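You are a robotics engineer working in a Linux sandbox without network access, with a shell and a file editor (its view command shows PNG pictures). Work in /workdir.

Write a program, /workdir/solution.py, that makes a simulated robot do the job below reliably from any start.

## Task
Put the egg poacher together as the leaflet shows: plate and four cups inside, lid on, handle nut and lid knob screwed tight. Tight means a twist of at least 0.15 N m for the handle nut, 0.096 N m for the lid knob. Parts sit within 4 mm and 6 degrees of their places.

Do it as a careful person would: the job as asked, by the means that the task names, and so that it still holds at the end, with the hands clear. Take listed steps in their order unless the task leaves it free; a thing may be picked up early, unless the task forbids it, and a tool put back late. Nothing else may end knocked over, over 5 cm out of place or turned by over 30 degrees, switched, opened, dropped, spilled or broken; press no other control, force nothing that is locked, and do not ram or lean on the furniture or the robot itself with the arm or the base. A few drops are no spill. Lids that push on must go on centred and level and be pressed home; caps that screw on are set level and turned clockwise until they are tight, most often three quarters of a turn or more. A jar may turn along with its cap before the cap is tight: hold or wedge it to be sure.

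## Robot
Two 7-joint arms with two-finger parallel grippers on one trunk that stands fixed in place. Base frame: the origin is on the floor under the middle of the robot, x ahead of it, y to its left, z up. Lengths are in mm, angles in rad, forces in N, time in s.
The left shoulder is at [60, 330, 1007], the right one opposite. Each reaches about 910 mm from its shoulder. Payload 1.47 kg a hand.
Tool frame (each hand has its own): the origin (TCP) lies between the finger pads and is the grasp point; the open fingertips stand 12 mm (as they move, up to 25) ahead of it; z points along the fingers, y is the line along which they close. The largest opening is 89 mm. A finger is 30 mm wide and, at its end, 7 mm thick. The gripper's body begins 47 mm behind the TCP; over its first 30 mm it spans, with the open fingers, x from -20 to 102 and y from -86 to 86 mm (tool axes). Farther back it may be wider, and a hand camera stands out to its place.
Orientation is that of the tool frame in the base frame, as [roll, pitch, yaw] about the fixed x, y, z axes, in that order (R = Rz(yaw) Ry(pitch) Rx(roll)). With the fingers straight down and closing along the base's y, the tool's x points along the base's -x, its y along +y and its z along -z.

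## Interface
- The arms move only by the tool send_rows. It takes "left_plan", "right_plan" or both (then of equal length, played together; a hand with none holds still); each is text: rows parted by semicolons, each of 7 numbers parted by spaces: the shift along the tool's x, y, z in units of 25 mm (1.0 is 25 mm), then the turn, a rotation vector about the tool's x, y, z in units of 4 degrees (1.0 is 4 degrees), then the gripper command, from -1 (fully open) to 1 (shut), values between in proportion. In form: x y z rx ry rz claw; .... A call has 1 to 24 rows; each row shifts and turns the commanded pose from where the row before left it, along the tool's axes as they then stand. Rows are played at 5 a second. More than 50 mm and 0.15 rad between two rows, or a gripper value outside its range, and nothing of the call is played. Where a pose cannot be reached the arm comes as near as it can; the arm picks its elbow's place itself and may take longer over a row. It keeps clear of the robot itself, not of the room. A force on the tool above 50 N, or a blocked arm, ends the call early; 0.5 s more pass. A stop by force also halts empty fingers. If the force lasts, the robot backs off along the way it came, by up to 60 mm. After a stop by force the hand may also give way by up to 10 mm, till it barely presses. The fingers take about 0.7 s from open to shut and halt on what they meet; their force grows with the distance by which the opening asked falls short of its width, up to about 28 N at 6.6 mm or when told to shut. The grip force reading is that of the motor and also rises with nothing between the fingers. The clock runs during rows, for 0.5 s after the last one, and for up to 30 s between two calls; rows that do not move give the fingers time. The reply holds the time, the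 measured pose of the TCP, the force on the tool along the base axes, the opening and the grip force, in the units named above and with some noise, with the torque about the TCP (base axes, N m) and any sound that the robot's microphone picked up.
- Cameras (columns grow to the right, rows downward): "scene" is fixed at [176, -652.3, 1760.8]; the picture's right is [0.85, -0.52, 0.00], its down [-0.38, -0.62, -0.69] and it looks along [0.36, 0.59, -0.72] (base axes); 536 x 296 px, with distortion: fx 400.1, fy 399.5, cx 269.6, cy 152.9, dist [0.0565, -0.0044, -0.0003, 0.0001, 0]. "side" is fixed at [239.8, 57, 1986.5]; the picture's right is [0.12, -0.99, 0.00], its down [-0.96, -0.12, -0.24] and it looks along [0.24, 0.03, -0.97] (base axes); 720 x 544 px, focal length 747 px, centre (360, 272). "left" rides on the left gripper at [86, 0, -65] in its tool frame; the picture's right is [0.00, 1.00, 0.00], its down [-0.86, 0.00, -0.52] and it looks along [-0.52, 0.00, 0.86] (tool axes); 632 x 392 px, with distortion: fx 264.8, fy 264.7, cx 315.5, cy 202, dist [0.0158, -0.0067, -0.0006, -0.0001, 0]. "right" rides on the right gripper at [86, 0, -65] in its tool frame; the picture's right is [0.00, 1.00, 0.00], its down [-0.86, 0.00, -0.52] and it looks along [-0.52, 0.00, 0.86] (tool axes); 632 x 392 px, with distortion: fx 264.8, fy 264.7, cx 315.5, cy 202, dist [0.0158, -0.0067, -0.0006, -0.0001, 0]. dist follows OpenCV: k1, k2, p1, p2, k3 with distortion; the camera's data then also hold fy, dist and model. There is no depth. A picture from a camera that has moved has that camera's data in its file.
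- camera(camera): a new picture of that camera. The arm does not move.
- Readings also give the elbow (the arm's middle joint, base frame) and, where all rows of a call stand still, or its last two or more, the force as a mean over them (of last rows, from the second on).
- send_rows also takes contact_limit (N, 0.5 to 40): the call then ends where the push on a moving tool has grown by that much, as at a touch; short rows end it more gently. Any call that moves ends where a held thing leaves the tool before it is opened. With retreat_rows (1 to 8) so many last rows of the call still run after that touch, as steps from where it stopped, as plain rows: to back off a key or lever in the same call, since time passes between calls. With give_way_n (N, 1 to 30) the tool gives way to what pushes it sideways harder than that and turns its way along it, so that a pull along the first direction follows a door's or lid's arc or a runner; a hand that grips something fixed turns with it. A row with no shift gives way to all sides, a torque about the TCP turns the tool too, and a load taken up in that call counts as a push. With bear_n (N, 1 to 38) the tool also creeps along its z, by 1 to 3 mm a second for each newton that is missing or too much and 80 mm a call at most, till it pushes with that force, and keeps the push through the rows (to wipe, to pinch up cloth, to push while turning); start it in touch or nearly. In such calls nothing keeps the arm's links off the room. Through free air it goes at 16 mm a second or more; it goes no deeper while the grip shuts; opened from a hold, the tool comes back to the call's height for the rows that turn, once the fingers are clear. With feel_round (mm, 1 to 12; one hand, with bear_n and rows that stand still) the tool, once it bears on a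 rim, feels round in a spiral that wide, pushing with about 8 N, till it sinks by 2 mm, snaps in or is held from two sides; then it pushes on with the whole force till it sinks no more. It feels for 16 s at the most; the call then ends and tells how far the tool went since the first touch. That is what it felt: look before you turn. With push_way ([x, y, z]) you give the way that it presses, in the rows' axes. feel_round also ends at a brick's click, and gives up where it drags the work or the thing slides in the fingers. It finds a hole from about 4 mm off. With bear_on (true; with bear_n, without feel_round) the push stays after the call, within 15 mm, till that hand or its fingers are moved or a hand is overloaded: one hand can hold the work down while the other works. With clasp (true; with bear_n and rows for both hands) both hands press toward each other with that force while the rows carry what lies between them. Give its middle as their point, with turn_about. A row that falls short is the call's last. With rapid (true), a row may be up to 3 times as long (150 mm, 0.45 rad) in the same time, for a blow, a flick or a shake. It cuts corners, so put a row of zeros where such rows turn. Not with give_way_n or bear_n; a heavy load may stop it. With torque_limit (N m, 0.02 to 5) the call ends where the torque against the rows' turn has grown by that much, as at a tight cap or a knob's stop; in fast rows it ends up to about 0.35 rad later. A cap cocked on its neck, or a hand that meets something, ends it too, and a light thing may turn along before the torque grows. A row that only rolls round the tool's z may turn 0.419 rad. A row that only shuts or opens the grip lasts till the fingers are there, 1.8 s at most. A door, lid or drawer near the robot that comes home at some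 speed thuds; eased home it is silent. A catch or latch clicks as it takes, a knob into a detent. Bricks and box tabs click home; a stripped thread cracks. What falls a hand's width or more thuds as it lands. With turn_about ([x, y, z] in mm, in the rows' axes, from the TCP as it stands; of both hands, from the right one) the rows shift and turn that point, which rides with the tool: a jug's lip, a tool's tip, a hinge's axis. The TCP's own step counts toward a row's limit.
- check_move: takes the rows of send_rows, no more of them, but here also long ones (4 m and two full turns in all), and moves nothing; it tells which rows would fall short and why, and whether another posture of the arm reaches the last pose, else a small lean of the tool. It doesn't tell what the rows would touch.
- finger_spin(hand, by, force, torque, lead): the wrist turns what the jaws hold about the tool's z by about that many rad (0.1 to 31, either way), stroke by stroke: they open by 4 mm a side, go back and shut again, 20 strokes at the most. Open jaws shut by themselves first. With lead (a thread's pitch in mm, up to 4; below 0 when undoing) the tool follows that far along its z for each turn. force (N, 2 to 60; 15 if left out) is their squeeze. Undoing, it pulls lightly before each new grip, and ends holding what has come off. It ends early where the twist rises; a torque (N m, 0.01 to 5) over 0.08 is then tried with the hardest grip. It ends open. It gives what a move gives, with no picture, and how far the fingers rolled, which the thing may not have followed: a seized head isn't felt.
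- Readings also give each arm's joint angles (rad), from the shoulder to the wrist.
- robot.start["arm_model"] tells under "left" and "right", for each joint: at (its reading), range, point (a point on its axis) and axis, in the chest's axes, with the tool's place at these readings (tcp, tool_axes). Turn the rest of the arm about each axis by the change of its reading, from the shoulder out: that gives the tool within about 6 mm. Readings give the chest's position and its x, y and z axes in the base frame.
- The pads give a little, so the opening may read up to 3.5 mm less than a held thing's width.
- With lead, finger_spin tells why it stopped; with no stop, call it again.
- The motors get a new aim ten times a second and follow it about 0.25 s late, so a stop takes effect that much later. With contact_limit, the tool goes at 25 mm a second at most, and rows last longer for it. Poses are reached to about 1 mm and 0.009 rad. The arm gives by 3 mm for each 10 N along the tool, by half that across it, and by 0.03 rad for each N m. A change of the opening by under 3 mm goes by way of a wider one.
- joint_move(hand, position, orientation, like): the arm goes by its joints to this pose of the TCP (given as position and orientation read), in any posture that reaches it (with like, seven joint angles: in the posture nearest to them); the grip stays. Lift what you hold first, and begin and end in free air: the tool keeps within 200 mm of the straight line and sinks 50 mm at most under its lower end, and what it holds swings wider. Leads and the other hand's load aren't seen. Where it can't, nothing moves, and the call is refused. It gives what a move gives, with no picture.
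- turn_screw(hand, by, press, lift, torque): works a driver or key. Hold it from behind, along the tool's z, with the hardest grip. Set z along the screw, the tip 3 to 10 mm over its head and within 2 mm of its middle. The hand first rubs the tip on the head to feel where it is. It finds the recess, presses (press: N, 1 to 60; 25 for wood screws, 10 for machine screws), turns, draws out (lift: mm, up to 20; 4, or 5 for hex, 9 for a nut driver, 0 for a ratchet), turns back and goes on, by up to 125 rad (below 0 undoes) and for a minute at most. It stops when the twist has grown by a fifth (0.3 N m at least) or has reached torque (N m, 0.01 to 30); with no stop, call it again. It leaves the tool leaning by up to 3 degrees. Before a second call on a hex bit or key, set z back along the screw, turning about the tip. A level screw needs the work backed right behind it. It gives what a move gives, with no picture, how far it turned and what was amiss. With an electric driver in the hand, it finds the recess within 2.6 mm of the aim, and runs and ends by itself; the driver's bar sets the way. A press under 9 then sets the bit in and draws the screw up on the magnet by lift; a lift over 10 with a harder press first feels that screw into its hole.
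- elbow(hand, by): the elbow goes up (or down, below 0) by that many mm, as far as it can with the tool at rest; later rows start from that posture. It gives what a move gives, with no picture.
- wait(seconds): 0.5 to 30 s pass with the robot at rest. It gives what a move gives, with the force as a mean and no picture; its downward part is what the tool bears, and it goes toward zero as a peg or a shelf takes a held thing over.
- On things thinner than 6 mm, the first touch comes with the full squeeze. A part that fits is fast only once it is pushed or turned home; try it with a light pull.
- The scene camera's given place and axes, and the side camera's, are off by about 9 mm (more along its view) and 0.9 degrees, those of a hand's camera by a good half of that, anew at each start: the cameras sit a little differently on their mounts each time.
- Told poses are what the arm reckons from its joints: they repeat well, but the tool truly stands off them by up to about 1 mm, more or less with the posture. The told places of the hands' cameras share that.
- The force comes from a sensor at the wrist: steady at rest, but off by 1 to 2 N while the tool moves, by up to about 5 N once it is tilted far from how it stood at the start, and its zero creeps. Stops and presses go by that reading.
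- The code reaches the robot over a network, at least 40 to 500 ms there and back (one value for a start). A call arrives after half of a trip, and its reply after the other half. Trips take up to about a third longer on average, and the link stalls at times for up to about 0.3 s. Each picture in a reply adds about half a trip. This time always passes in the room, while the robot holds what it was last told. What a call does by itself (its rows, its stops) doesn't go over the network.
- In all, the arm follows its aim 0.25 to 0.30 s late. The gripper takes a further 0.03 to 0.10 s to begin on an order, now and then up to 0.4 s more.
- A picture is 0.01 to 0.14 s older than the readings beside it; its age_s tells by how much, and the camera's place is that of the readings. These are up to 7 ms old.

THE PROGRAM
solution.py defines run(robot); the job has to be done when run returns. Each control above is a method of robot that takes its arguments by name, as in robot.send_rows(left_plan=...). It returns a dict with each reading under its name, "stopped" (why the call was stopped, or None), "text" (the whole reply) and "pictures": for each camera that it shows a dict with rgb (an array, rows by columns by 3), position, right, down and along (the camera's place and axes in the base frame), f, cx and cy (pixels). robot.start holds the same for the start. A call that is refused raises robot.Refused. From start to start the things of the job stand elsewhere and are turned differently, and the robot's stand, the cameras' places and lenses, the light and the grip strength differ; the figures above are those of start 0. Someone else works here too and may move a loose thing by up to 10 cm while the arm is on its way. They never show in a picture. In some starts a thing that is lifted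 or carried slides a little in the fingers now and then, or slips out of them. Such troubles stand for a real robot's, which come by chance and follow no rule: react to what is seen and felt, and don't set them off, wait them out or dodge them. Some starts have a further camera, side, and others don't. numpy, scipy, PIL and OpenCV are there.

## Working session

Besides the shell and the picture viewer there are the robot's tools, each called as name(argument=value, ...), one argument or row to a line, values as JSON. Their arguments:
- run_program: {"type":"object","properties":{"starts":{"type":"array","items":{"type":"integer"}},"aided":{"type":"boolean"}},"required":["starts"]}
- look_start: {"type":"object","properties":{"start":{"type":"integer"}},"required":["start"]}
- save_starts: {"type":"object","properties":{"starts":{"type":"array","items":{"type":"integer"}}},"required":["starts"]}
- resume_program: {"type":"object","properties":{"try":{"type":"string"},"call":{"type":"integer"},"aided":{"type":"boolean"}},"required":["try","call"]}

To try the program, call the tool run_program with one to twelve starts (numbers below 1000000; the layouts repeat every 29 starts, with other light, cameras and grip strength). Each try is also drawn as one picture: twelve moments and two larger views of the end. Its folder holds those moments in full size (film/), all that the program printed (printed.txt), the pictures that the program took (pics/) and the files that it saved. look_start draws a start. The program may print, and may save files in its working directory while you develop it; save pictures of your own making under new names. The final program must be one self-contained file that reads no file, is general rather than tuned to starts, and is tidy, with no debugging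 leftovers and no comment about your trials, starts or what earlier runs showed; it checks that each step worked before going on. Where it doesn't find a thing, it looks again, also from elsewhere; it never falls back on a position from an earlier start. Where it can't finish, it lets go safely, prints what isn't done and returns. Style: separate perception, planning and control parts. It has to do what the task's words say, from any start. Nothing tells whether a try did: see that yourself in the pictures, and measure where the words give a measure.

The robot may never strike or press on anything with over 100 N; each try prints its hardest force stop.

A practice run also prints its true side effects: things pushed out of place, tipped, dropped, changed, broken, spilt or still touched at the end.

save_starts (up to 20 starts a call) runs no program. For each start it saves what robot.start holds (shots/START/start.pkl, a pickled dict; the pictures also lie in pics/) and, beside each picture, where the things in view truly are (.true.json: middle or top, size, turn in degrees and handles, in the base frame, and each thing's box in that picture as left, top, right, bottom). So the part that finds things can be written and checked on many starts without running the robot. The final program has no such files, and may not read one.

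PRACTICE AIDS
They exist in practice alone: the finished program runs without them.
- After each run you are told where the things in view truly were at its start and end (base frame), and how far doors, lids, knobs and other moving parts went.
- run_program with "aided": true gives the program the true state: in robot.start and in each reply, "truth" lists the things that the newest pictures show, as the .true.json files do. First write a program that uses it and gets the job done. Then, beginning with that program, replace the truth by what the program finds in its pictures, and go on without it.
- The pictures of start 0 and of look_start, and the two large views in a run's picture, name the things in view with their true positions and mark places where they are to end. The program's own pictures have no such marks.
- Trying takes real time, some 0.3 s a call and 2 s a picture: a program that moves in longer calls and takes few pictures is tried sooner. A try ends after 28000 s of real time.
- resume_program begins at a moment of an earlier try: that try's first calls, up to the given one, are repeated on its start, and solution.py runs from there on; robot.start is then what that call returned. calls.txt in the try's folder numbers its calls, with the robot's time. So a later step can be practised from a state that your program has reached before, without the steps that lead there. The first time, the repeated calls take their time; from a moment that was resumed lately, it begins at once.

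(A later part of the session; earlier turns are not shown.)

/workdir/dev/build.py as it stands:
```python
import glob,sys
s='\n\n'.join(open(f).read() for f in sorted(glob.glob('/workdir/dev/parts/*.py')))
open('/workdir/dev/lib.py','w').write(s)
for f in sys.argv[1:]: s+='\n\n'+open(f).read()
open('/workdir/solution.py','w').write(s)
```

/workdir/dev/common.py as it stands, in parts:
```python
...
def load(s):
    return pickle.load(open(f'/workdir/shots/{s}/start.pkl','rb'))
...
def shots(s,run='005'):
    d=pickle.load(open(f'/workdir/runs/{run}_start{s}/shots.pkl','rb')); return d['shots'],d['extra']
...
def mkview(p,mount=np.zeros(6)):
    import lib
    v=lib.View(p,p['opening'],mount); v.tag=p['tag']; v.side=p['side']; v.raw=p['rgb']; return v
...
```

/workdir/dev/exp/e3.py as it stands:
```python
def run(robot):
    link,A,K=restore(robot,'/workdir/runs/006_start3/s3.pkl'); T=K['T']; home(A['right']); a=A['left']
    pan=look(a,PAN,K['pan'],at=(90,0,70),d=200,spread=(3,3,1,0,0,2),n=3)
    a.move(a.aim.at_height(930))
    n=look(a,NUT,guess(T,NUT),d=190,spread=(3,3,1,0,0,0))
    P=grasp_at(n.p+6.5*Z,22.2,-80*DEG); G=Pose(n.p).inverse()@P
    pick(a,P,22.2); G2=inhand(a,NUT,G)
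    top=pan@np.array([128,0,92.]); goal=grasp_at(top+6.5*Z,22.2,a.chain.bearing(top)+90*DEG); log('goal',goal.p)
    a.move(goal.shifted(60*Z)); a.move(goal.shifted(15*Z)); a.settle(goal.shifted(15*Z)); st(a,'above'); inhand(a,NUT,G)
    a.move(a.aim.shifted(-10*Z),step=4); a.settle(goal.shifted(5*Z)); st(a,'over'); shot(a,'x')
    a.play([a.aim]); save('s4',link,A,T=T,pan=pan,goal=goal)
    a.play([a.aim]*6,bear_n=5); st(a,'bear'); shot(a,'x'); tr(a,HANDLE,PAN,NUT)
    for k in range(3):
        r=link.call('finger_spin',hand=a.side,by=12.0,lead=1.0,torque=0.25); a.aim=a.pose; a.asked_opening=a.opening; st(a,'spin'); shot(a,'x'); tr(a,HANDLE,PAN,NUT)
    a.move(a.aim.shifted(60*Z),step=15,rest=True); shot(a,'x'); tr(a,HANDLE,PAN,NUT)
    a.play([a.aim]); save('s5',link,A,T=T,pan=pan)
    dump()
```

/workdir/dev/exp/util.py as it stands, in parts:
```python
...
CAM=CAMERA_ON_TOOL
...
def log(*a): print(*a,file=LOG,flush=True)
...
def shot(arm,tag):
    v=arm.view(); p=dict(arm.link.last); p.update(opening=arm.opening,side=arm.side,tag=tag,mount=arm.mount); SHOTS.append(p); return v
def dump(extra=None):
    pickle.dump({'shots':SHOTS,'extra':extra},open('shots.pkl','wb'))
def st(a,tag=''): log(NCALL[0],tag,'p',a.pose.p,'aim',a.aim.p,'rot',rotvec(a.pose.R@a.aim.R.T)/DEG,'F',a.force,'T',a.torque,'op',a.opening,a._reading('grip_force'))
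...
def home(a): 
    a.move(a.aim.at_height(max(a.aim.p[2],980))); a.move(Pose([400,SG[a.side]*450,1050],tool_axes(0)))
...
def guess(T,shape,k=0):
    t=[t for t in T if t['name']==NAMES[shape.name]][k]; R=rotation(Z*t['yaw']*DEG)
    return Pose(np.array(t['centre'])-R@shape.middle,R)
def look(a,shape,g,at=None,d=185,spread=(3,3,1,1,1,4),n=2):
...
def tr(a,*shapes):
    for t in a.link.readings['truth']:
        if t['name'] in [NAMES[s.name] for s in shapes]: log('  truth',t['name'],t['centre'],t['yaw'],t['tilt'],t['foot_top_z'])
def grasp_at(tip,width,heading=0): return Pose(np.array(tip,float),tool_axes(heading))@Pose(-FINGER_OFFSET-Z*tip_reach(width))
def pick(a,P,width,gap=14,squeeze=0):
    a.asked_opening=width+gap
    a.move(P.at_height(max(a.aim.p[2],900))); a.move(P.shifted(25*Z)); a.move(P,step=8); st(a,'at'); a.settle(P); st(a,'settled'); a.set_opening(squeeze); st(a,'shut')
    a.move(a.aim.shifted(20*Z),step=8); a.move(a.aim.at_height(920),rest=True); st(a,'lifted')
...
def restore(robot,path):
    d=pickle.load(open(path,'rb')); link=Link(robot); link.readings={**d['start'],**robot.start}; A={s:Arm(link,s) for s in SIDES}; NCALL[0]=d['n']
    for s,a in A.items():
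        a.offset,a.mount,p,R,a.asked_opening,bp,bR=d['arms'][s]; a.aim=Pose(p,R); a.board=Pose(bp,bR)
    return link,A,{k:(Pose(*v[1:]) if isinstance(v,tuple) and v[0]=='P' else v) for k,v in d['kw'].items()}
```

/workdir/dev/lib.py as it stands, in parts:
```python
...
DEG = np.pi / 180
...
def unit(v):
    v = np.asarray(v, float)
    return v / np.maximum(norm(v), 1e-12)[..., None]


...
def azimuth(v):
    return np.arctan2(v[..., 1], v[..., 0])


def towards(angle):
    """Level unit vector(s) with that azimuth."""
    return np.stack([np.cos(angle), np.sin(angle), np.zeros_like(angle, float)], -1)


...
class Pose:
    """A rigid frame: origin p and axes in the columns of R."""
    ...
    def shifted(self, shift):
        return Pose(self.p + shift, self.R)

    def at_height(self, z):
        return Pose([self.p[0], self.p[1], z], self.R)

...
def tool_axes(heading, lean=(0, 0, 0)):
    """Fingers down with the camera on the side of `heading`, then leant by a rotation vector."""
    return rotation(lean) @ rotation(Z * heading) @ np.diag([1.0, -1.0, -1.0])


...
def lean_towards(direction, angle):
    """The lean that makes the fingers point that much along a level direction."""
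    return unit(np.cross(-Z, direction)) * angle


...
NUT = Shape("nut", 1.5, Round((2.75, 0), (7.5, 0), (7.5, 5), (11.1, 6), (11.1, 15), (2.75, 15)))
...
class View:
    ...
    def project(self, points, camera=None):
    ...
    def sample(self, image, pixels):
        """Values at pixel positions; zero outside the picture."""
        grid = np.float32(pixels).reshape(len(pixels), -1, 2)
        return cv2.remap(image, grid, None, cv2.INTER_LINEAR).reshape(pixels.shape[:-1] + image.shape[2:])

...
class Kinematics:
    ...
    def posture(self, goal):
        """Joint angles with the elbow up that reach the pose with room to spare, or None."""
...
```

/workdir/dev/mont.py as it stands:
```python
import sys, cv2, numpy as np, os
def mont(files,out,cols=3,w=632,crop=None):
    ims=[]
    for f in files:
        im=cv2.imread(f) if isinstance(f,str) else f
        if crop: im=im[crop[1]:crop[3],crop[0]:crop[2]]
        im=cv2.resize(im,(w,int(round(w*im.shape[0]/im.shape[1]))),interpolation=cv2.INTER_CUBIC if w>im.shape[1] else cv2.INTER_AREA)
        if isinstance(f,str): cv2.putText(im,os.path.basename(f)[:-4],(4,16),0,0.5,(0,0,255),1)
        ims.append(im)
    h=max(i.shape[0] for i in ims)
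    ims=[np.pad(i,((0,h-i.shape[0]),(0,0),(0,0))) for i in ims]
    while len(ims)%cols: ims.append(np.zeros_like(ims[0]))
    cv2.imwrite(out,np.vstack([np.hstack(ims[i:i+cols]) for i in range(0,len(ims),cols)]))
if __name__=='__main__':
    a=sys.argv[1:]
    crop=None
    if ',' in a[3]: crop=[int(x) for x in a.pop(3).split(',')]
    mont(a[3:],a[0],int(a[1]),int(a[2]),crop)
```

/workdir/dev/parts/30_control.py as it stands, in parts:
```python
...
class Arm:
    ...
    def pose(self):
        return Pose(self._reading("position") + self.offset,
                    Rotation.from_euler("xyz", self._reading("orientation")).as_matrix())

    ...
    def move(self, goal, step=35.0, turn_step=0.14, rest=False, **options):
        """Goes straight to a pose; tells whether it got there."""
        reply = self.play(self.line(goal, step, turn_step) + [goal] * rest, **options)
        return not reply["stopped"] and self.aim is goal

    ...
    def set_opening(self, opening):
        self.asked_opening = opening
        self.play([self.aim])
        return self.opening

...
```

View /tmp/m.png

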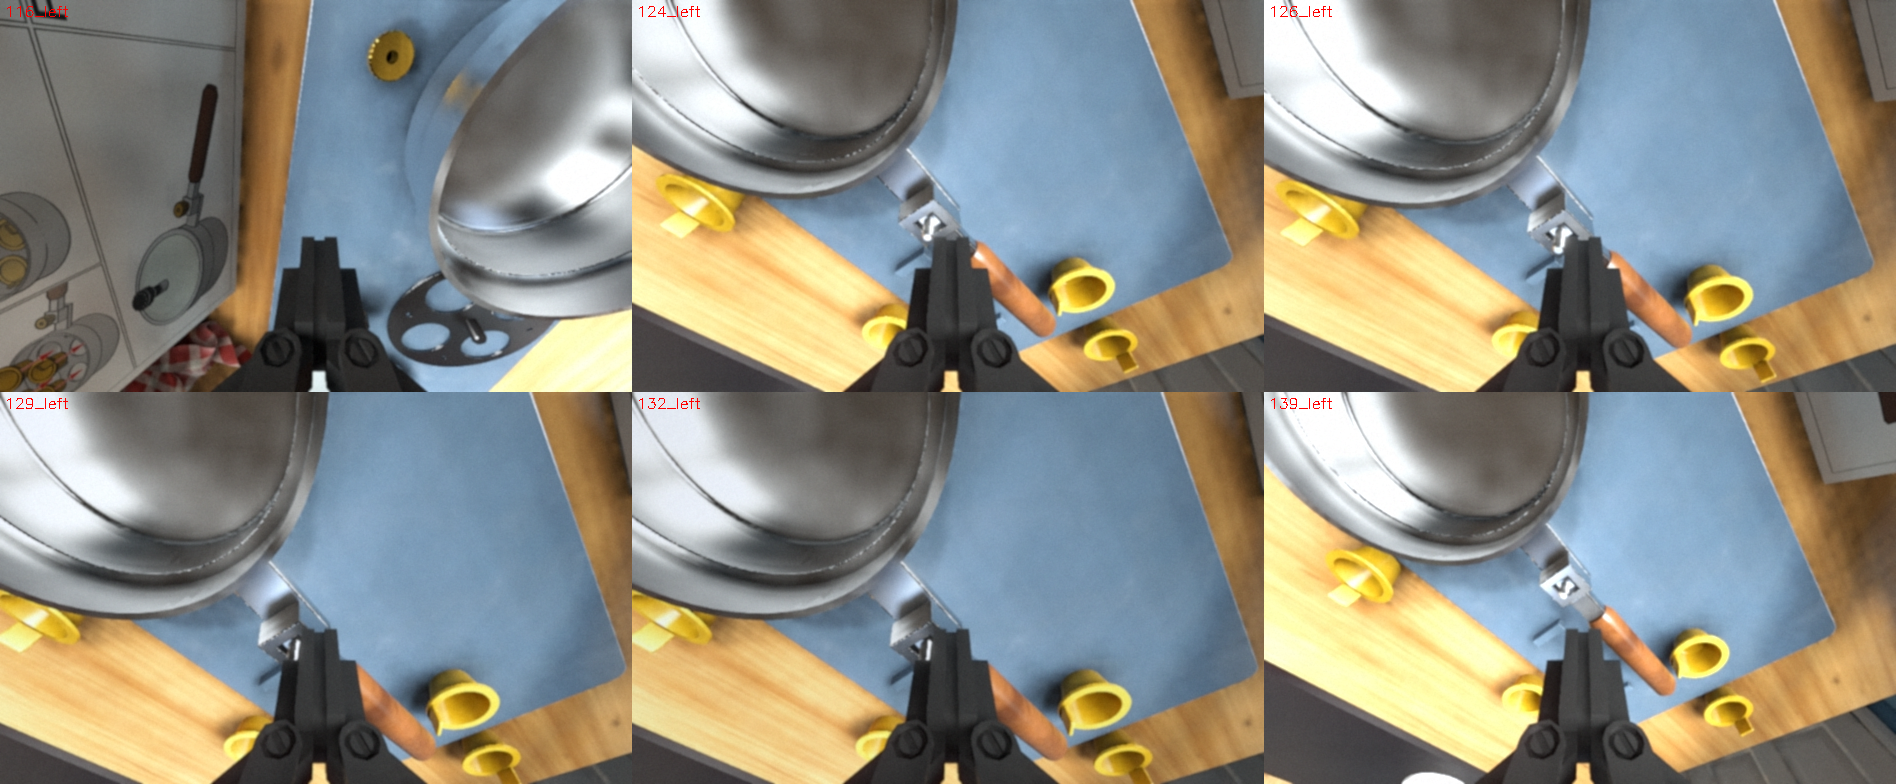

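View /workdir/runs/007_start3/film.png

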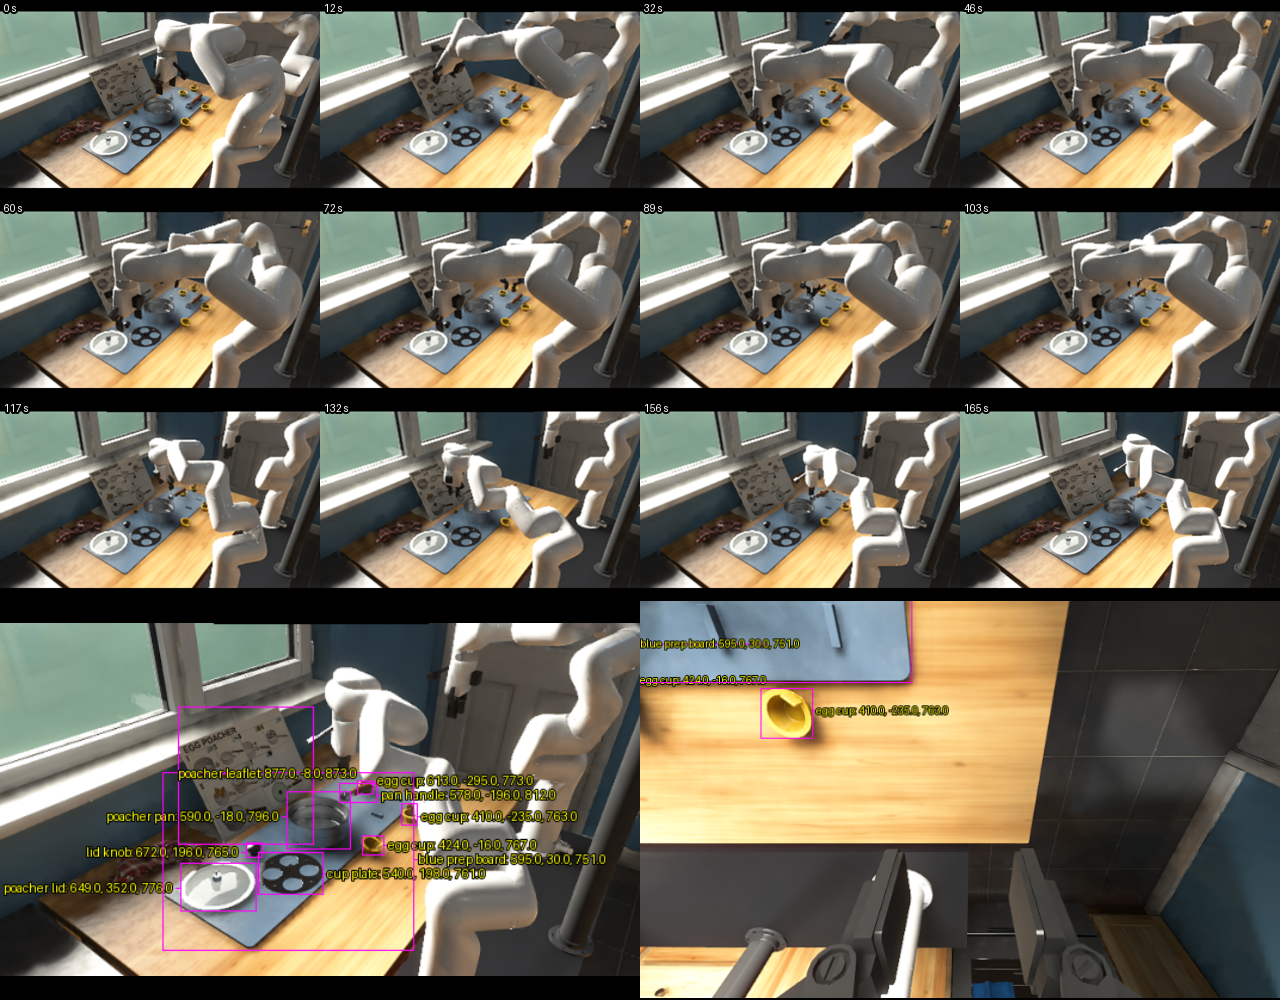

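```bash
cd /workdir/dev; cat > exp/e4.py <<'EOF'
def run(robot):
    link,A,K=restore(robot,'/workdir/runs/006_start3/s1.pkl'); T=K['T']; a=A['right']; b=A['left']; pan=K['pan']
    a.move(a.aim.at_height(920))
    # fingertips on the board
    for op in (0,26,56,89):
        a.asked_opening=op; P=grasp_at((690,-200,750),op,90*DEG)
        a.move(P.at_height(a.aim.p[2]),rest=True); a.move(P.shifted(8*Z)); a.move(P.shifted(-6*Z),step=.7,contact_limit=3); log('tip',op,a.opening,a.pose.p-P.p,a.force); a.move(a.aim.shifted(30*Z))
    # knuckles on the pan's near rim
    for op in (26,60):
        a.move(a.aim.at_height(880))
        for y in (10,14,18,24,30,36,42,48,54):
            a.asked_opening=op; d=towards(-135*DEG); P=Pose(pan.p+d*(89.5+op/2+y)+Z*75,tool_axes(-45*DEG))
            a.move(P.at_height(a.aim.p[2]),rest=True); a.move(P.shifted(25*Z)); ok=a.move(P.shifted(-47*Z),step=2,contact_limit=2); log('knuckle',op,y,ok,a.pose.p-P.p,a.force,a.torque); a.move(P.shifted(30*Z))
    home(a)
    c=np.array([520,-40,1000.])
    b.move(Pose([420,300,1100],tool_axes(0)))
    R=tool_axes(-90*DEG,lean_towards(-Y,100*DEG)); P=Pose(c+Z*60-R@CAM.z*290-R@CAM.p,R); log(b.chain.posture(P))
    log(b.move(P,rest=True),b.angles)
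    for h,op in ((-90,89),(-90,60),(-90,26),(-90,0),(0,60),(90,60)):
        a.asked_opening=op; log(a.move(Pose(c,tool_axes(h*DEG)),rest=True)); a.set_opening(op); shot(a,'own'); shot(b,'hand')
    dump()
EOF
python3 build.py exp/util.py exp/e4.py
```

```text
(no output)
```

resume_program(
  try="006_start3",
  call=38,
  aided=true,
)

```text
start 3: the program ran to its end; ended at 306 s after 131 calls; force stops 0; side effects: none; picture: runs/008_start3/film.png
truly, at the start (base frame, mm): pan handle middle [500.0, -257.0, 770.0], turned -90.0 degrees; cup plate middle [540.0, 198.0, 761.0], turned -90.0 degrees; egg cup middle [424.0, -16.0, 767.0], turned 91.0 degrees; egg cup middle [595.0, -416.0, 763.0], turned -169.0 degrees; egg cup middle [614.0, -296.0, 773.0], turned 56.0 degrees; egg cup middle [410.0, -235.0, 763.0], turned -133.0 degrees; poacher lid middle [649.0, 352.0, 776.0], turned -90.0 degrees; handle nut middle [727.0, 62.0, 757.0], turned 109.0 degrees; lid knob middle [672.0, 196.0, 765.0], turned -99.0 degrees; poacher pan middle [595.0, -21.0, 796.0], turned -90.0 degrees; blue prep board middle [595.0, 30.0, 751.0], turned -90.0 degrees
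truly, at the end (base frame, mm): pan handle middle [500.0, -257.0, 770.0], turned -90.0 degrees; cup plate middle [540.0, 198.0, 761.0], turned -90.0 degrees; egg cup middle [424.0, -16.0, 767.0], turned 90.0 degrees; egg cup middle [595.0, -416.0, 763.0], turned -169.0 degrees; egg cup middle [614.0, -296.0, 773.0], turned 56.0 degrees; egg cup middle [410.0, -235.0, 763.0], turned -133.0 degrees; poacher lid middle [649.0, 352.0, 776.0], turned -90.0 degrees; handle nut middle [727.0, 62.0, 757.0], turned 109.0 degrees; lid knob middle [672.0, 196.0, 765.0], turned -99.0 degrees; poacher pan middle [595.0, -21.0, 796.0], turned -90.0 degrees; blue prep board middle [595.0, 30.0, 751.0], turned -90.0 degrees; poacher leaflet middle [877.0, -8.0, 873.0], turned -90.0 degrees
```

```bash
cd /workdir/dev; d=$(ls -d ../runs/* | tail -1); echo $d; grep -v send_rows $d/log.txt; grep send_rows $d/log.txt | head -1; cat > t_hand.py <<EOF
from lib import *; from common import *; from mont import mont
S=pickle.load(open('$d/shots.pkl','rb'))['shots']; V=[mkview(p,p['mount']) for p in S]
ims=[]
for k in (0,2,4,5):
    o,v=V[2*k],V[2*k+1]; u,z=np.meshgrid(np.arange(-130,130,.5),np.arange(-250,40,.5))
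    P=np.dstack([u,0*u,z]) if k==4 else np.dstack([0*u+(-15 if k<4 else 86),u,z])
    im=np.uint8(255*(v.sample(v.raw,v.project(o.tool@P))[...,::-1]/255.)**.55).copy()
    for a in range(-120,121,20):
        for b in range(-240,40,20): cv2.circle(im,((a+130)*2,(b+250)*2),1+(a%100==0 and b%100==0)*2,(0,0,255),-1)
    ims.append(im)
mont(ims,'/tmp/m.png',4,520)
EOF
python3 t_hand.py
```

```text
../runs/008_start3
tip 0 0.0 [ 0.51  0.98 -0.6 ] [ 0.3 -0.1  0.5]
tip 26 26.0 [ 0.01 -0.22  0.02] [ 0.3 -0.3  0.6]
tip 56 56.1 [-0.19 -0.22  0.03] [0.2 0.  0.8]
tip 89 88.9 [ 0.11 -0.02  0.67] [ 0.4 -0.3 -0.1]
knuckle 26 10 False [-0.49 -0.63 16.9 ] [ 0.2 -0.1  0.1] [0.05 0.01 0.  ]
knuckle 26 14 False [ 0.34  0.9  17.  ] [ 0.1 -0.5  0.3] [ 0.04  0.03 -0.01]
knuckle 26 18 False [  0.17  -0.38 -18.8 ] [-0.5 -0.6 -0.2] [0.04 0.02 0.01]
knuckle 26 24 False [  0.31  -0.03 -25.  ] [ 0.1 -0.9  0.1] [0.1  0.04 0.  ]
knuckle 26 30 False [  0.26   0.21 -30.6 ] [ 0.  -0.7  0.1] [ 0.06  0.03 -0.01]
knuckle 26 36 False [ -0.    -0.05 -34.2 ] [ 0.1 -0.3  0.2] [ 0.02  0.02 -0.01]
knuckle 26 42 False [ -0.36   0.59 -37.  ] [ 0.1 -0.6 -0.1] [0.05 0.02 0.  ]
knuckle 26 48 False [ -0.22  -0.56 -40.7 ] [ 0.2 -0.6 -0.4] [0.09 0.03 0.01]
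knuckle 26 54 True [  0.03  -0.32 -47.  ] [ 0.  -0.4 -0.3] [0.05 0.   0.01]
knuckle 60 10 False [ 0.54 -0.11 13.4 ] [-0.2 -0.5  0.4] [ 0.06 -0.01  0.  ]
knuckle 60 14 False [-0.14 -0.48 12.7 ] [-0.5 -0.6  0.7] [ 0.05 -0.03  0.  ]
knuckle 60 18 False [ -0.31   0.24 -22.4 ] [-0.3 -0.4 -0.3] [ 0.05 -0.01  0.01]
knuckle 60 24 False [  0.24   0.59 -28.4 ] [-0.2 -0.2 -0.3] [ 0.02 -0.03  0.  ]
knuckle 60 30 False [  0.68  -0.47 -35.3 ] [-0.7 -0.6  0.8] [ 0.07 -0.04  0.02]
knuckle 60 36 False [ -0.38   0.07 -41.  ] [ 0.   0.1 -0.2] [-0.02 -0.01  0.  ]
knuckle 60 42 True [ -0.04  -0.18 -47.1 ] [ 0.1 -0.1  0. ] [0.03 0.01 0.  ]
knuckle 60 48 True [  0.01   0.16 -46.5 ] [ 0.1 -0.3 -0.3] [0.04 0.01 0.01]
knuckle 60 54 True [ -0.25  -0.8  -46.9 ] [ 0.  -0.3  0.1] [0.04 0.   0.  ]
[-0.17  0.21 -0.01  2.13  1.57  1.82 -2.33]
True [ 0.74  0.37 -1.02  2.15  1.76  2.08 -2.31]
True
True
True
True
True
True
    42 send_rows {'contact_limit': 3} -> stopped in row 17 (right hand): the force on the tool changed by as much as was asked; the commanded pose now lies on the row's line, as far along as the tool got | time: 79.6 / right joints allow a turn about the tool's z of: [4.712, -2.094] / stopped in row 17 (right hand): the force on the tool changed by as much as was asked; the commanded pose now lies on the row's line, as far along as the tool got
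```

View /tmp/m.png

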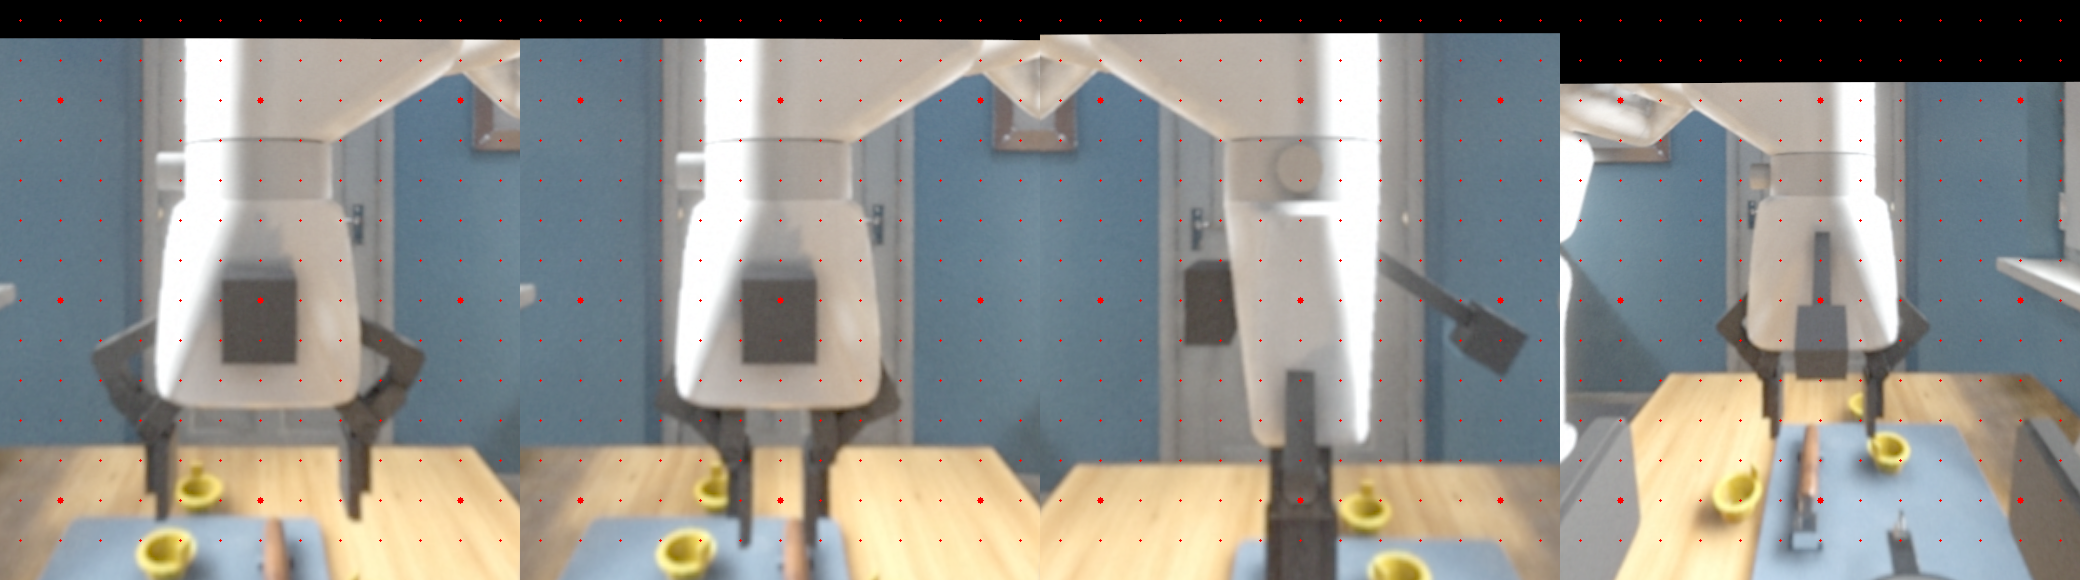

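```bash
cd /workdir/dev
python3 - <<'EOF'
s=open('exp/e3.py').read()
s=s.replace("-80*DEG","203*DEG").replace("pick(a,P,22.2);","pick(a,P,22.2,shape=NUT,G=G);")
open('exp/e3.py','w').write(s)
s=open('exp/util.py').read()
s=s.replace("def pick(a,P,width,gap=14,squeeze=0):","def pick(a,P,width,gap=14,squeeze=0,shape=None,G=None):")
s=s.replace("a.move(P.shifted(25*Z)); a.move(P,step=8); st(a,'at');","shot(a,'pre'); tr(a,shape); a.move(P.shifted(25*Z)); shot(a,'pre'); tr(a,shape); assert a.move(P,step=5,contact_limit=6); shot(a,'pre'); tr(a,shape); st(a,'at');")
s=s.replace("st(a,'shut')","st(a,'shut'); assert a.opening>5")
open('exp/util.py','w').write(s)
EOF
python3 build.py exp/util.py exp/e3.py
```

```text
(no output)
```

resume_program(
  try="006_start3",
  call=70,
  aided=true,
)

```text
start 3: the program crashed; ended at 141 s after 22 calls; force stops 0; side effects: none; picture: runs/009_start3/film.png
truly, at the start (base frame, mm): pan handle middle [500.0, -257.0, 770.0], turned -90.0 degrees; cup plate middle [540.0, 198.0, 761.0], turned -90.0 degrees; egg cup middle [424.0, -16.0, 767.0], turned 91.0 degrees; egg cup middle [595.0, -416.0, 763.0], turned -169.0 degrees; egg cup middle [614.0, -296.0, 773.0], turned 56.0 degrees; egg cup middle [410.0, -235.0, 763.0], turned -133.0 degrees; poacher lid middle [649.0, 352.0, 776.0], turned -90.0 degrees; handle nut middle [727.0, 62.0, 757.0], turned 109.0 degrees; lid knob middle [672.0, 196.0, 765.0], turned -99.0 degrees; poacher pan middle [595.0, -21.0, 796.0], turned -90.0 degrees; blue prep board middle [595.0, 30.0, 751.0], turned -90.0 degrees
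truly, at the end (base frame, mm): pan handle middle [596.0, -200.0, 815.0], turned -90.0 degrees; cup plate middle [540.0, 198.0, 761.0], turned -90.0 degrees; egg cup middle [424.0, -16.0, 767.0], turned 90.0 degrees; egg cup middle [595.0, -416.0, 763.0], turned -169.0 degrees; egg cup middle [614.0, -296.0, 773.0], turned 56.0 degrees; egg cup middle [410.0, -235.0, 763.0], turned -133.0 degrees; poacher lid middle [649.0, 352.0, 776.0], turned -90.0 degrees; handle nut middle [698.0, -19.0, 757.0], turned 116.0 degrees; lid knob middle [672.0, 196.0, 765.0], turned -99.0 degrees; blue prep board middle [595.0, 30.0, 751.0], turned -90.0 degrees; poacher pan middle [595.0, -21.0, 796.0], turned -90.0 degrees; poacher leaflet middle [877.0, -8.0, 873.0], turned -90.0 degrees; red napkin middle [855.0, 391.0, 762.0], its own corners [[914.0, 486.0, 744.0], [846.0, 395.0, 741.0], [754.0, 309.0, 750.0], [901.0, 372.0, 741.0]], 19% lying open
Traceback (most recent call last):
  File "solution.py", line 797, in run
    pick(a,P,22.2,shape=NUT,G=G); G2=inhand(a,NUT,G)
    ~~~~^^^^^^^^^^^^^^^^^^^^^^^^
  File "solution.py", line 776, in pick
    a.move(P.at_height(max(a.aim.p[2],900))); shot(a,'pre'); tr(a,shape); a.move(P.shifted(25*Z)); shot(a,'pre'); tr(a,shape); assert a.move(P,step=5,contact_limit=6); shot(a,'pre'); tr(a,shape); st(a,'at'); a.settle(P); st(a,'settled'); a.set_opening(squeeze); st(a,'shut'); assert a.opening>5
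                                                                                                                                                                                                                                                                                           ^^^^^^^^^^^
AssertionError
```

```bash
cd /workdir; d=$(ls -d runs/* | tail -1); echo $d; cut -c1-420 $d/log.txt
```

```text
runs/009_start3
look pan [594.97   6.19 750.45] yaw -89.6 z [ 0. -0.] score 0.46 d [-0.27  1.93  0.06]
look nut [727.33  63.62 749.63] yaw 109.0 z [0. 0.] score 0.65 d [0.28 1.77 0.13]
  truth handle nut [727.0, 62.0, 757.0] 109.0 0 [750.0, 765.0]
  truth handle nut [707.0, 5.0, 757.0] 116.0 0 [750.0, 765.0]
  truth handle nut [698.0, -19.0, 757.0] 116.0 0 [750.0, 765.0]
89 at p [726.53  63.4  782.33] aim [727.56  63.3  781.37] rot [-0.03  0.3  -0.11] F [-0.1  0.  -0.1] T [-0.01 -0.02  0.01] op 35.6 0.1
91 settled p [727.63  62.9  782.13] aim [727.73  63.06 781.4 ] rot [ 0.16  0.05 -0.23] F [ 0.2  0.1 -0.1] T [-0.01  0.03  0.  ] op 35.6 0.1
92 shut p [727.53  63.   781.93] aim [727.73  63.06 781.4 ] rot [ 0.26  0.1  -0.23] F [-0.1 -0.3 -0.1] T [ 0.04 -0.01  0.  ] op 0.0 21.9
```

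```bash
cd /workdir/dev
python3 - <<'EOF'
s=open('exp/e3.py').read()
s=s.replace("""    P=grasp_at(n.p+6.5*Z,22.2,203*DEG);""","""    P=grasp_at(n.p+6.5*Z,22.2,203*DEG); a.move(P.at_height(900)); a.move(P.shifted(25*Z)); a.move(P.at_height(900)); shot(a,'x')
    n=look(a,NUT,guess(link.readings['truth'],NUT),d=190,spread=(3,3,1,0,0,0)); out=unit((n.p-pan.p)*[1,1,0])
    P=grasp_at(n.p+6.5*Z+5*out,22.2,azimuth(-out)); pick(a,P,22.2,shape=NUT)
    P=grasp_at([470,60,756.5],22.2,azimuth(-out)); a.move(P.at_height(900)); a.move(P.shifted(8*Z)); a.move(P.shifted(-3*Z),step=1.5,contact_limit=3); a.set_opening(40); a.move(P.at_height(900)); shot(a,'x')
    n=look(a,NUT,guess(link.readings['truth'],NUT),d=190,spread=(3,3,1,0,0,0))
    P=grasp_at(n.p+6.5*Z,22.2,-25*DEG);""").replace("P=grasp_at([470,60,756.5],22.2,azimuth(-out))","P=grasp_at([470,60,756.5],22.2,-25*DEG)")
open('exp/e3.py','w').write(s)
EOF
python3 build.py exp/util.py exp/e3.py
```

```text
(no output)
```

resume_program(
  try="006_start3",
  call=70,
  aided=true,
)

```text
start 3: the program crashed; ended at 152 s after 26 calls; force stops 0; side effects: none; picture: runs/010_start3/film.png
truly, at the start (base frame, mm): pan handle middle [500.0, -257.0, 770.0], turned -90.0 degrees; cup plate middle [540.0, 198.0, 761.0], turned -90.0 degrees; egg cup middle [424.0, -16.0, 767.0], turned 91.0 degrees; egg cup middle [595.0, -416.0, 763.0], turned -169.0 degrees; egg cup middle [614.0, -296.0, 773.0], turned 56.0 degrees; egg cup middle [410.0, -235.0, 763.0], turned -133.0 degrees; poacher lid middle [649.0, 352.0, 776.0], turned -90.0 degrees; handle nut middle [727.0, 62.0, 757.0], turned 109.0 degrees; lid knob middle [672.0, 196.0, 765.0], turned -99.0 degrees; poacher pan middle [595.0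, -21.0, 796.0], turned -90.0 degrees; blue prep board middle [595.0, 30.0, 751.0], turned -90.0 degrees
truly, at the end (base frame, mm): pan handle middle [596.0, -200.0, 815.0], turned -90.0 degrees; cup plate middle [540.0, 198.0, 761.0], turned -90.0 degrees; egg cup middle [424.0, -16.0, 767.0], turned 90.0 degrees; egg cup middle [595.0, -416.0, 763.0], turned -169.0 degrees; egg cup middle [614.0, -296.0, 773.0], turned 56.0 degrees; egg cup middle [410.0, -235.0, 763.0], turned -133.0 degrees; poacher lid middle [649.0, 352.0, 776.0], turned -90.0 degrees; handle nut middle [698.0, -19.0, 757.0], turned 116.0 degrees; lid knob middle [672.0, 196.0, 765.0], turned -99.0 degrees; poacher pan middle [595.0, -21.0, 796.0], turned -90.0 degrees; blue prep board middle [595.0, 30.0, 751.0], turned -90.0 degrees; poacher leaflet middle [877.0, -8.0, 873.0], turned -90.0 degrees; red napkin middle [855.0, 391.0, 762.0], its own corners [[914.0, 486.0, 744.0], [846.0, 395.0, 741.0], [754.0, 309.0, 750.0], [901.0, 372.0, 741.0]], 19% lying open
Traceback (most recent call last):
  File "solution.py", line 798, in run
    P=grasp_at(n.p+6.5*Z+5*out,22.2,azimuth(-out)); pick(a,P,22.2,shape=NUT)
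                                                    ~~~~^^^^^^^^^^^^^^^^^^^^
  File "solution.py", line 776, in pick
    a.move(P.at_height(max(a.aim.p[2],900))); shot(a,'pre'); tr(a,shape); a.move(P.shifted(25*Z)); shot(a,'pre'); tr(a,shape); assert a.move(P,step=5,contact_limit=6); shot(a,'pre'); tr(a,shape); st(a,'at'); a.settle(P); st(a,'settled'); a.set_opening(squeeze); st(a,'shut'); assert a.opening>5
                                                                                                                                      ~~~~~~^^^^^^^^^^^^^^^^^^^^^^^^^^
AssertionError
```

```bash
cd /workdir; d=$(ls -d runs/* | tail -1); echo $d; cut -c1-420 $d/log.txt | tail -n +18
```

```text
runs/010_start3
```

```bash
cd /workdir; d=$(ls -d runs/* | tail -1); cut -c1-300 $d/log.txt;  python3 dev/mont.py /tmp/m.png 3 560 $(ls $d/pics/*.png | tail -4 | sed -n '1,2p;4p')
```

```text
look pan [594.95   6.37 750.32] yaw -89.5 z [ 0. -0.] score 0.45 d [-0.29  2.11 -0.08]
look nut [727.45  63.64 749.55] yaw 109.0 z [0. 0.] score 0.67 d [0.4  1.8  0.05]
look nut [698.45 -18.06 749.72] yaw 116.0 z [0. 0.] score 0.69 d [0.38 1.09 0.22]
  truth handle nut [698.0, -19.0, 757.0] 116.0 0 [750.0, 765.0]
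  truth handle nut [698.0, -19.0, 757.0] 116.0 0 [750.0, 765.0]
```

View /tmp/m.png

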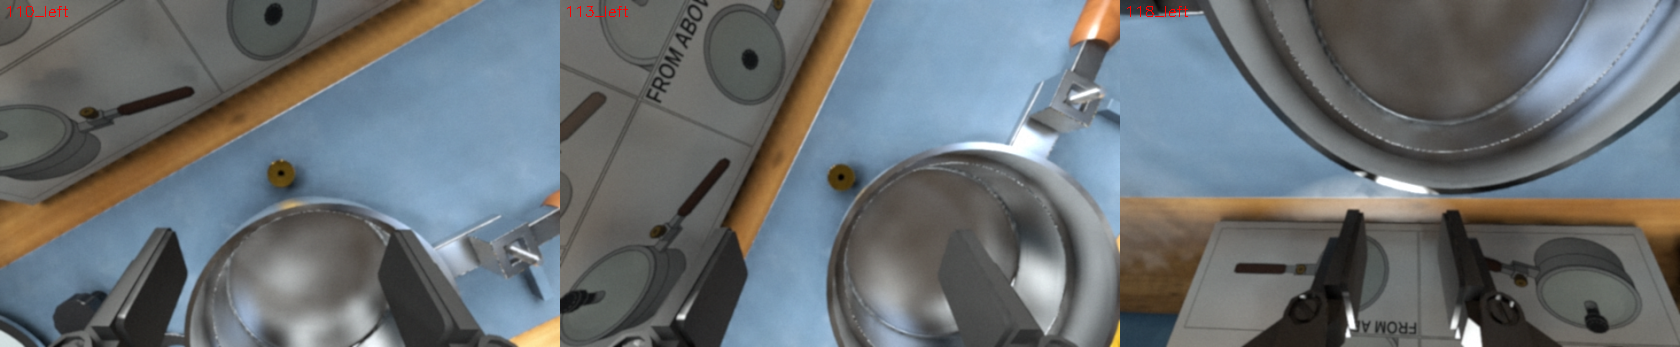

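```bash
cd /workdir/dev; sed -i 's/22.2,azimuth(-out))/22.2,azimuth(out))/' exp/e3.py; python3 build.py exp/util.py exp/e3.py
```

```text
(no output)
```

resume_program(
  try="006_start3",
  call=70,
  aided=true,
)

```text
start 3: the program crashed; ended at 150 s after 26 calls; force stops 0; side effects: none; picture: runs/011_start3/film.png
truly, at the start (base frame, mm): pan handle middle [500.0, -257.0, 770.0], turned -90.0 degrees; cup plate middle [540.0, 198.0, 761.0], turned -90.0 degrees; egg cup middle [424.0, -16.0, 767.0], turned 91.0 degrees; egg cup middle [595.0, -416.0, 763.0], turned -169.0 degrees; egg cup middle [614.0, -296.0, 773.0], turned 56.0 degrees; egg cup middle [410.0, -235.0, 763.0], turned -133.0 degrees; poacher lid middle [649.0, 352.0, 776.0], turned -90.0 degrees; handle nut middle [727.0, 62.0, 757.0], turned 109.0 degrees; lid knob middle [672.0, 196.0, 765.0], turned -99.0 degrees; poacher pan middle [595.0, -21.0, 796.0], turned -90.0 degrees; blue prep board middle [595.0, 30.0, 751.0], turned -90.0 degrees
truly, at the end (base frame, mm): pan handle middle [596.0, -200.0, 815.0], turned -90.0 degrees; cup plate middle [540.0, 198.0, 761.0], turned -90.0 degrees; egg cup middle [424.0, -16.0, 767.0], turned 90.0 degrees; egg cup middle [595.0, -416.0, 763.0], turned -169.0 degrees; egg cup middle [614.0, -296.0, 773.0], turned 56.0 degrees; egg cup middle [410.0, -235.0, 763.0], turned -133.0 degrees; poacher lid middle [649.0, 352.0, 776.0], turned -90.0 degrees; handle nut middle [698.0, -19.0, 757.0], turned 116.0 degrees; lid knob middle [672.0, 196.0, 765.0], turned -99.0 degrees; poacher pan middle [595.0, -21.0, 796.0], turned -90.0 degrees; blue prep board middle [595.0, 30.0, 751.0], turned -90.0 degrees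; poacher leaflet middle [877.0, -8.0, 873.0], turned -90.0 degrees; red napkin middle [855.0, 391.0, 762.0], its own corners [[914.0, 486.0, 744.0], [846.0, 395.0, 741.0], [754.0, 309.0, 750.0], [901.0, 372.0, 741.0]], 19% lying open
Traceback (most recent call last):
  File "solution.py", line 798, in run
    P=grasp_at(n.p+6.5*Z+5*out,22.2,azimuth(out)); pick(a,P,22.2,shape=NUT)
                                                   ~~~~^^^^^^^^^^^^^^^^^^^^
  File "solution.py", line 776, in pick
    a.move(P.at_height(max(a.aim.p[2],900))); shot(a,'pre'); tr(a,shape); a.move(P.shifted(25*Z)); shot(a,'pre'); tr(a,shape); assert a.move(P,step=5,contact_limit=6); shot(a,'pre'); tr(a,shape); st(a,'at'); a.settle(P); st(a,'settled'); a.set_opening(squeeze); st(a,'shut'); assert a.opening>5
                                                                                                                                      ~~~~~~^^^^^^^^^^^^^^^^^^^^^^^^^^
AssertionError
```

```bash
cd /workdir; d=$(ls -d runs/* | tail -1); echo $d; cut -c1-420 $d/log.txt | tail -n 36
```

```text
runs/011_start3
look pan [595.04   6.23 750.33] yaw -89.5 z [ 0. -0.] score 0.46 d [-0.21  1.97 -0.07]
look nut [727.22  63.67 749.56] yaw 109.0 z [0. 0.] score 0.65 d [0.17 1.83 0.06]
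look nut [698.34 -17.91 749.64] yaw 116.0 z [0. 0.] score 0.68 d [0.27 1.23 0.14]
  truth handle nut [698.0, -19.0, 757.0] 116.0 0 [750.0, 765.0]
  truth handle nut [698.0, -19.0, 757.0] 116.0 0 [750.0, 765.0]
```

```bash
cd /workdir/dev; sed -i "s/    n=look(a,NUT,guess(link.readings\['truth'\],NUT),d=190,spread=(3,3,1,0,0,0)); out=/    g=guess(link.readings['truth'],NUT); home(a); a=A['right']; pan=K['pan']; n=look(a,NUT,g,d=190,spread=(3,3,1,0,0,0)); out=/; s/22.2,-25\*DEG/22.2,-20*DEG/g" exp/e3.py; sed -i "s/assert a.move(P,step=5,contact_limit=6);/ok=a.move(P,step=5,contact_limit=6); log(ok,P.p,a.pose.p,a.angles); assert ok;/" exp/util.py; python3 build.py exp/util.py exp/e3.py
```

```text
(no output)
```

resume_program(
  try="006_start3",
  call=70,
  aided=true,
)

```text
start 3: the program ran to its end; ended at 332 s after 77 calls; force stops 0; side effects: none; picture: runs/012_start3/film.png
truly, at the start (base frame, mm): pan handle middle [500.0, -257.0, 770.0], turned -90.0 degrees; cup plate middle [540.0, 198.0, 761.0], turned -90.0 degrees; egg cup middle [424.0, -16.0, 767.0], turned 91.0 degrees; egg cup middle [595.0, -416.0, 763.0], turned -169.0 degrees; egg cup middle [614.0, -296.0, 773.0], turned 56.0 degrees; egg cup middle [410.0, -235.0, 763.0], turned -133.0 degrees; poacher lid middle [649.0, 352.0, 776.0], turned -90.0 degrees; handle nut middle [727.0, 62.0, 757.0], turned 109.0 degrees; lid knob middle [672.0, 196.0, 765.0], turned -99.0 degrees; poacher pan middle [595.0, -21.0, 796.0], turned -90.0 degrees; blue prep board middle [595.0, 30.0, 751.0], turned -90.0 degrees
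truly, at the end (base frame, mm): pan handle middle [589.0, -202.0, 819.0], turned -92.0 degrees; cup plate middle [540.0, 198.0, 761.0], turned -90.0 degrees; egg cup middle [423.0, -16.0, 767.0], turned 90.0 degrees; egg cup middle [595.0, -416.0, 763.0], turned -169.0 degrees; egg cup middle [614.0, -295.0, 773.0], turned 58.0 degrees; egg cup middle [410.0, -235.0, 763.0], turned -133.0 degrees; poacher lid middle [649.0, 352.0, 776.0], turned -90.0 degrees; handle nut middle [591.0, -125.0, 836.0], turned -17.0 degrees; lid knob middle [672.0, 196.0, 765.0], turned -99.0 degrees; poacher pan middle [594.0, -23.0, 796.0], turned -91.0 degrees; blue prep board middle [595.0, 30.0, 751.0], turned -90.0 degrees; poacher leaflet middle [877.0, -8.0, 873.0], turned -90.0 degrees
```

```bash
cd /workdir; d=$(ls -d runs/* | tail -1); echo $d; cut -c1-420 $d/log.txt | tail -n 36
```

```text
runs/012_start3
120 at p [464.49  62.41 780.55] aim [464.55  62.72 781.22] rot [ 0.05 -0.14  0.23] F [-0.1 -0.3 -0.2] T [ 0.05 -0.01  0.  ] op 36.3 0.1
120 settled p [464.49  62.41 780.55] aim [464.55  62.72 781.22] rot [ 0.05 -0.14  0.23] F [-0.1 -0.3 -0.2] T [ 0.05 -0.01  0.  ] op 36.3 0.1
121 shut p [464.39  62.41 780.65] aim [464.55  62.72 781.22] rot [ 0.05 -0.14  0.23] F [ 0.  -0.5 -0.5] T [0.06 0.02 0.  ] op 22.0 27.1
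123 lifted p [464.59  61.81 920.25] aim [464.55  62.72 920.  ] rot [ 0.05 -0.14  0.29] F [ 0.  -0.5 -0.6] T [0.06 0.   0.  ] op 22.0 27.3
inhand nut [-1.04 -0.01 -0.36] [-0.    0.72  0.  ] score 0.46
  truth handle nut [464.0, 63.0, 897.0] 115.0 0 [889.0, 904.0]
goal [ 594.76 -123.88  874.31]
128 above p [ 594.55 -124.19  889.27] aim [ 594.37 -123.47  890.74] rot [ 0.39  0.05 -0.28] F [ 0.1 -0.4 -0.7] T [0.06 0.01 0.  ] op 22.0 27.2
inhand nut [-1.08  0.05 -0.32] [0.   0.79 0.  ] score 0.35
  truth handle nut [595.0, -124.0, 866.0] -115.0 0 [858.0, 873.0]
134 over p [ 594.63 -123.92  879.38] aim [ 594.41 -123.5   880.73] rot [ 0.26  0.15 -0.15] F [ 0.3 -0.2 -0.4] T [0.02 0.04 0.01] op 22.0 26.9
SAVED s4 136
    137 send_rows {'bear_n': 5} -> None | time: 202.2 / right joints allow a turn about the tool's z of: [4.712, -2.094]
137 bear p [ 594.58 -123.68  865.03] aim [ 594.58 -123.68  865.03] rot [0. 0. 0.] F [ 0.1  0.2 -1.5] T [ 0.07 -0.01 -0.01] op 22.0 26.9
  truth pan handle [595.0, -201.0, 815.0] -90.0 5 [795.0, 834.0]
  truth handle nut [595.0, -123.0, 841.0] -115.0 0 [834.0, 849.0]
  truth poacher pan [595.0, -22.0, 796.0] -90.0 0 [750.0, 842.0]
    139 finger_spin {'hand': 'right', 'by': 12.0, 'lead': 1.0, 'torque': 0.25} -> None | time: 241.6 / fingers rolled: 12.008 / strokes: 5
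139 spin p [ 593.66 -124.    863.27] aim [ 593.66 -124.    863.27] rot [0. 0. 0.] F [-0.1 -0.2  0. ] T [0.03 0.   0.  ] op 34.3 0.0
  truth pan handle [595.0, -200.0, 812.0] -90.0 7 [789.0, 835.0]
  truth handle nut [594.0, -123.0, 840.0] -82.0 0 [832.0, 847.0]
  truth poacher pan [594.0, -22.0, 796.0] -90.0 0 [750.0, 842.0]
    141 finger_spin {'hand': 'right', 'by': 12.0, 'lead': 1.0, 'torque': 0.25} -> None | time: 290.2 / fingers rolled: 12.008 / strokes: 6
141 spin p [ 591.91 -124.9   862.14] aim [ 591.91 -124.9   862.14] rot [0. 0. 0.] F [-0.1 -0.4 -0.1] T [ 0.06  0.   -0.01] op 34.3 0.2
  truth pan handle [591.0, -201.0, 813.0] -91.0 6 [791.0, 835.0]
  truth handle nut [592.0, -124.0, 838.0] -49.0 0 [830.0, 845.0]
  truth poacher pan [594.0, -22.0, 796.0] -91.0 0 [750.0, 842.0]
    143 finger_spin {'hand': 'right', 'by': 12.0, 'lead': 1.0, 'torque': 0.25} -> None | time: 329.5 / fingers rolled: 12.008 / strokes: 5
143 spin p [ 590.9  -125.89  861.35] aim [ 590.9  -125.89  861.35] rot [0. 0. 0.] F [-0.1 -0.4  0. ] T [0.06 0.   0.  ] op 34.3 0.0
  truth pan handle [589.0, -202.0, 819.0] -92.0 1 [805.0, 832.0]
  truth handle nut [591.0, -125.0, 836.0] -17.0 0 [828.0, 843.0]
  truth poacher pan [594.0, -23.0, 796.0] -91.0 0 [750.0, 842.0]
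  truth pan handle [589.0, -202.0, 819.0] -92.0 1 [805.0, 832.0]
  truth handle nut [591.0, -125.0, 836.0] -17.0 0 [828.0, 843.0]
  truth poacher pan [594.0, -23.0, 796.0] -91.0 0 [750.0, 842.0]
SAVED s5 147
```

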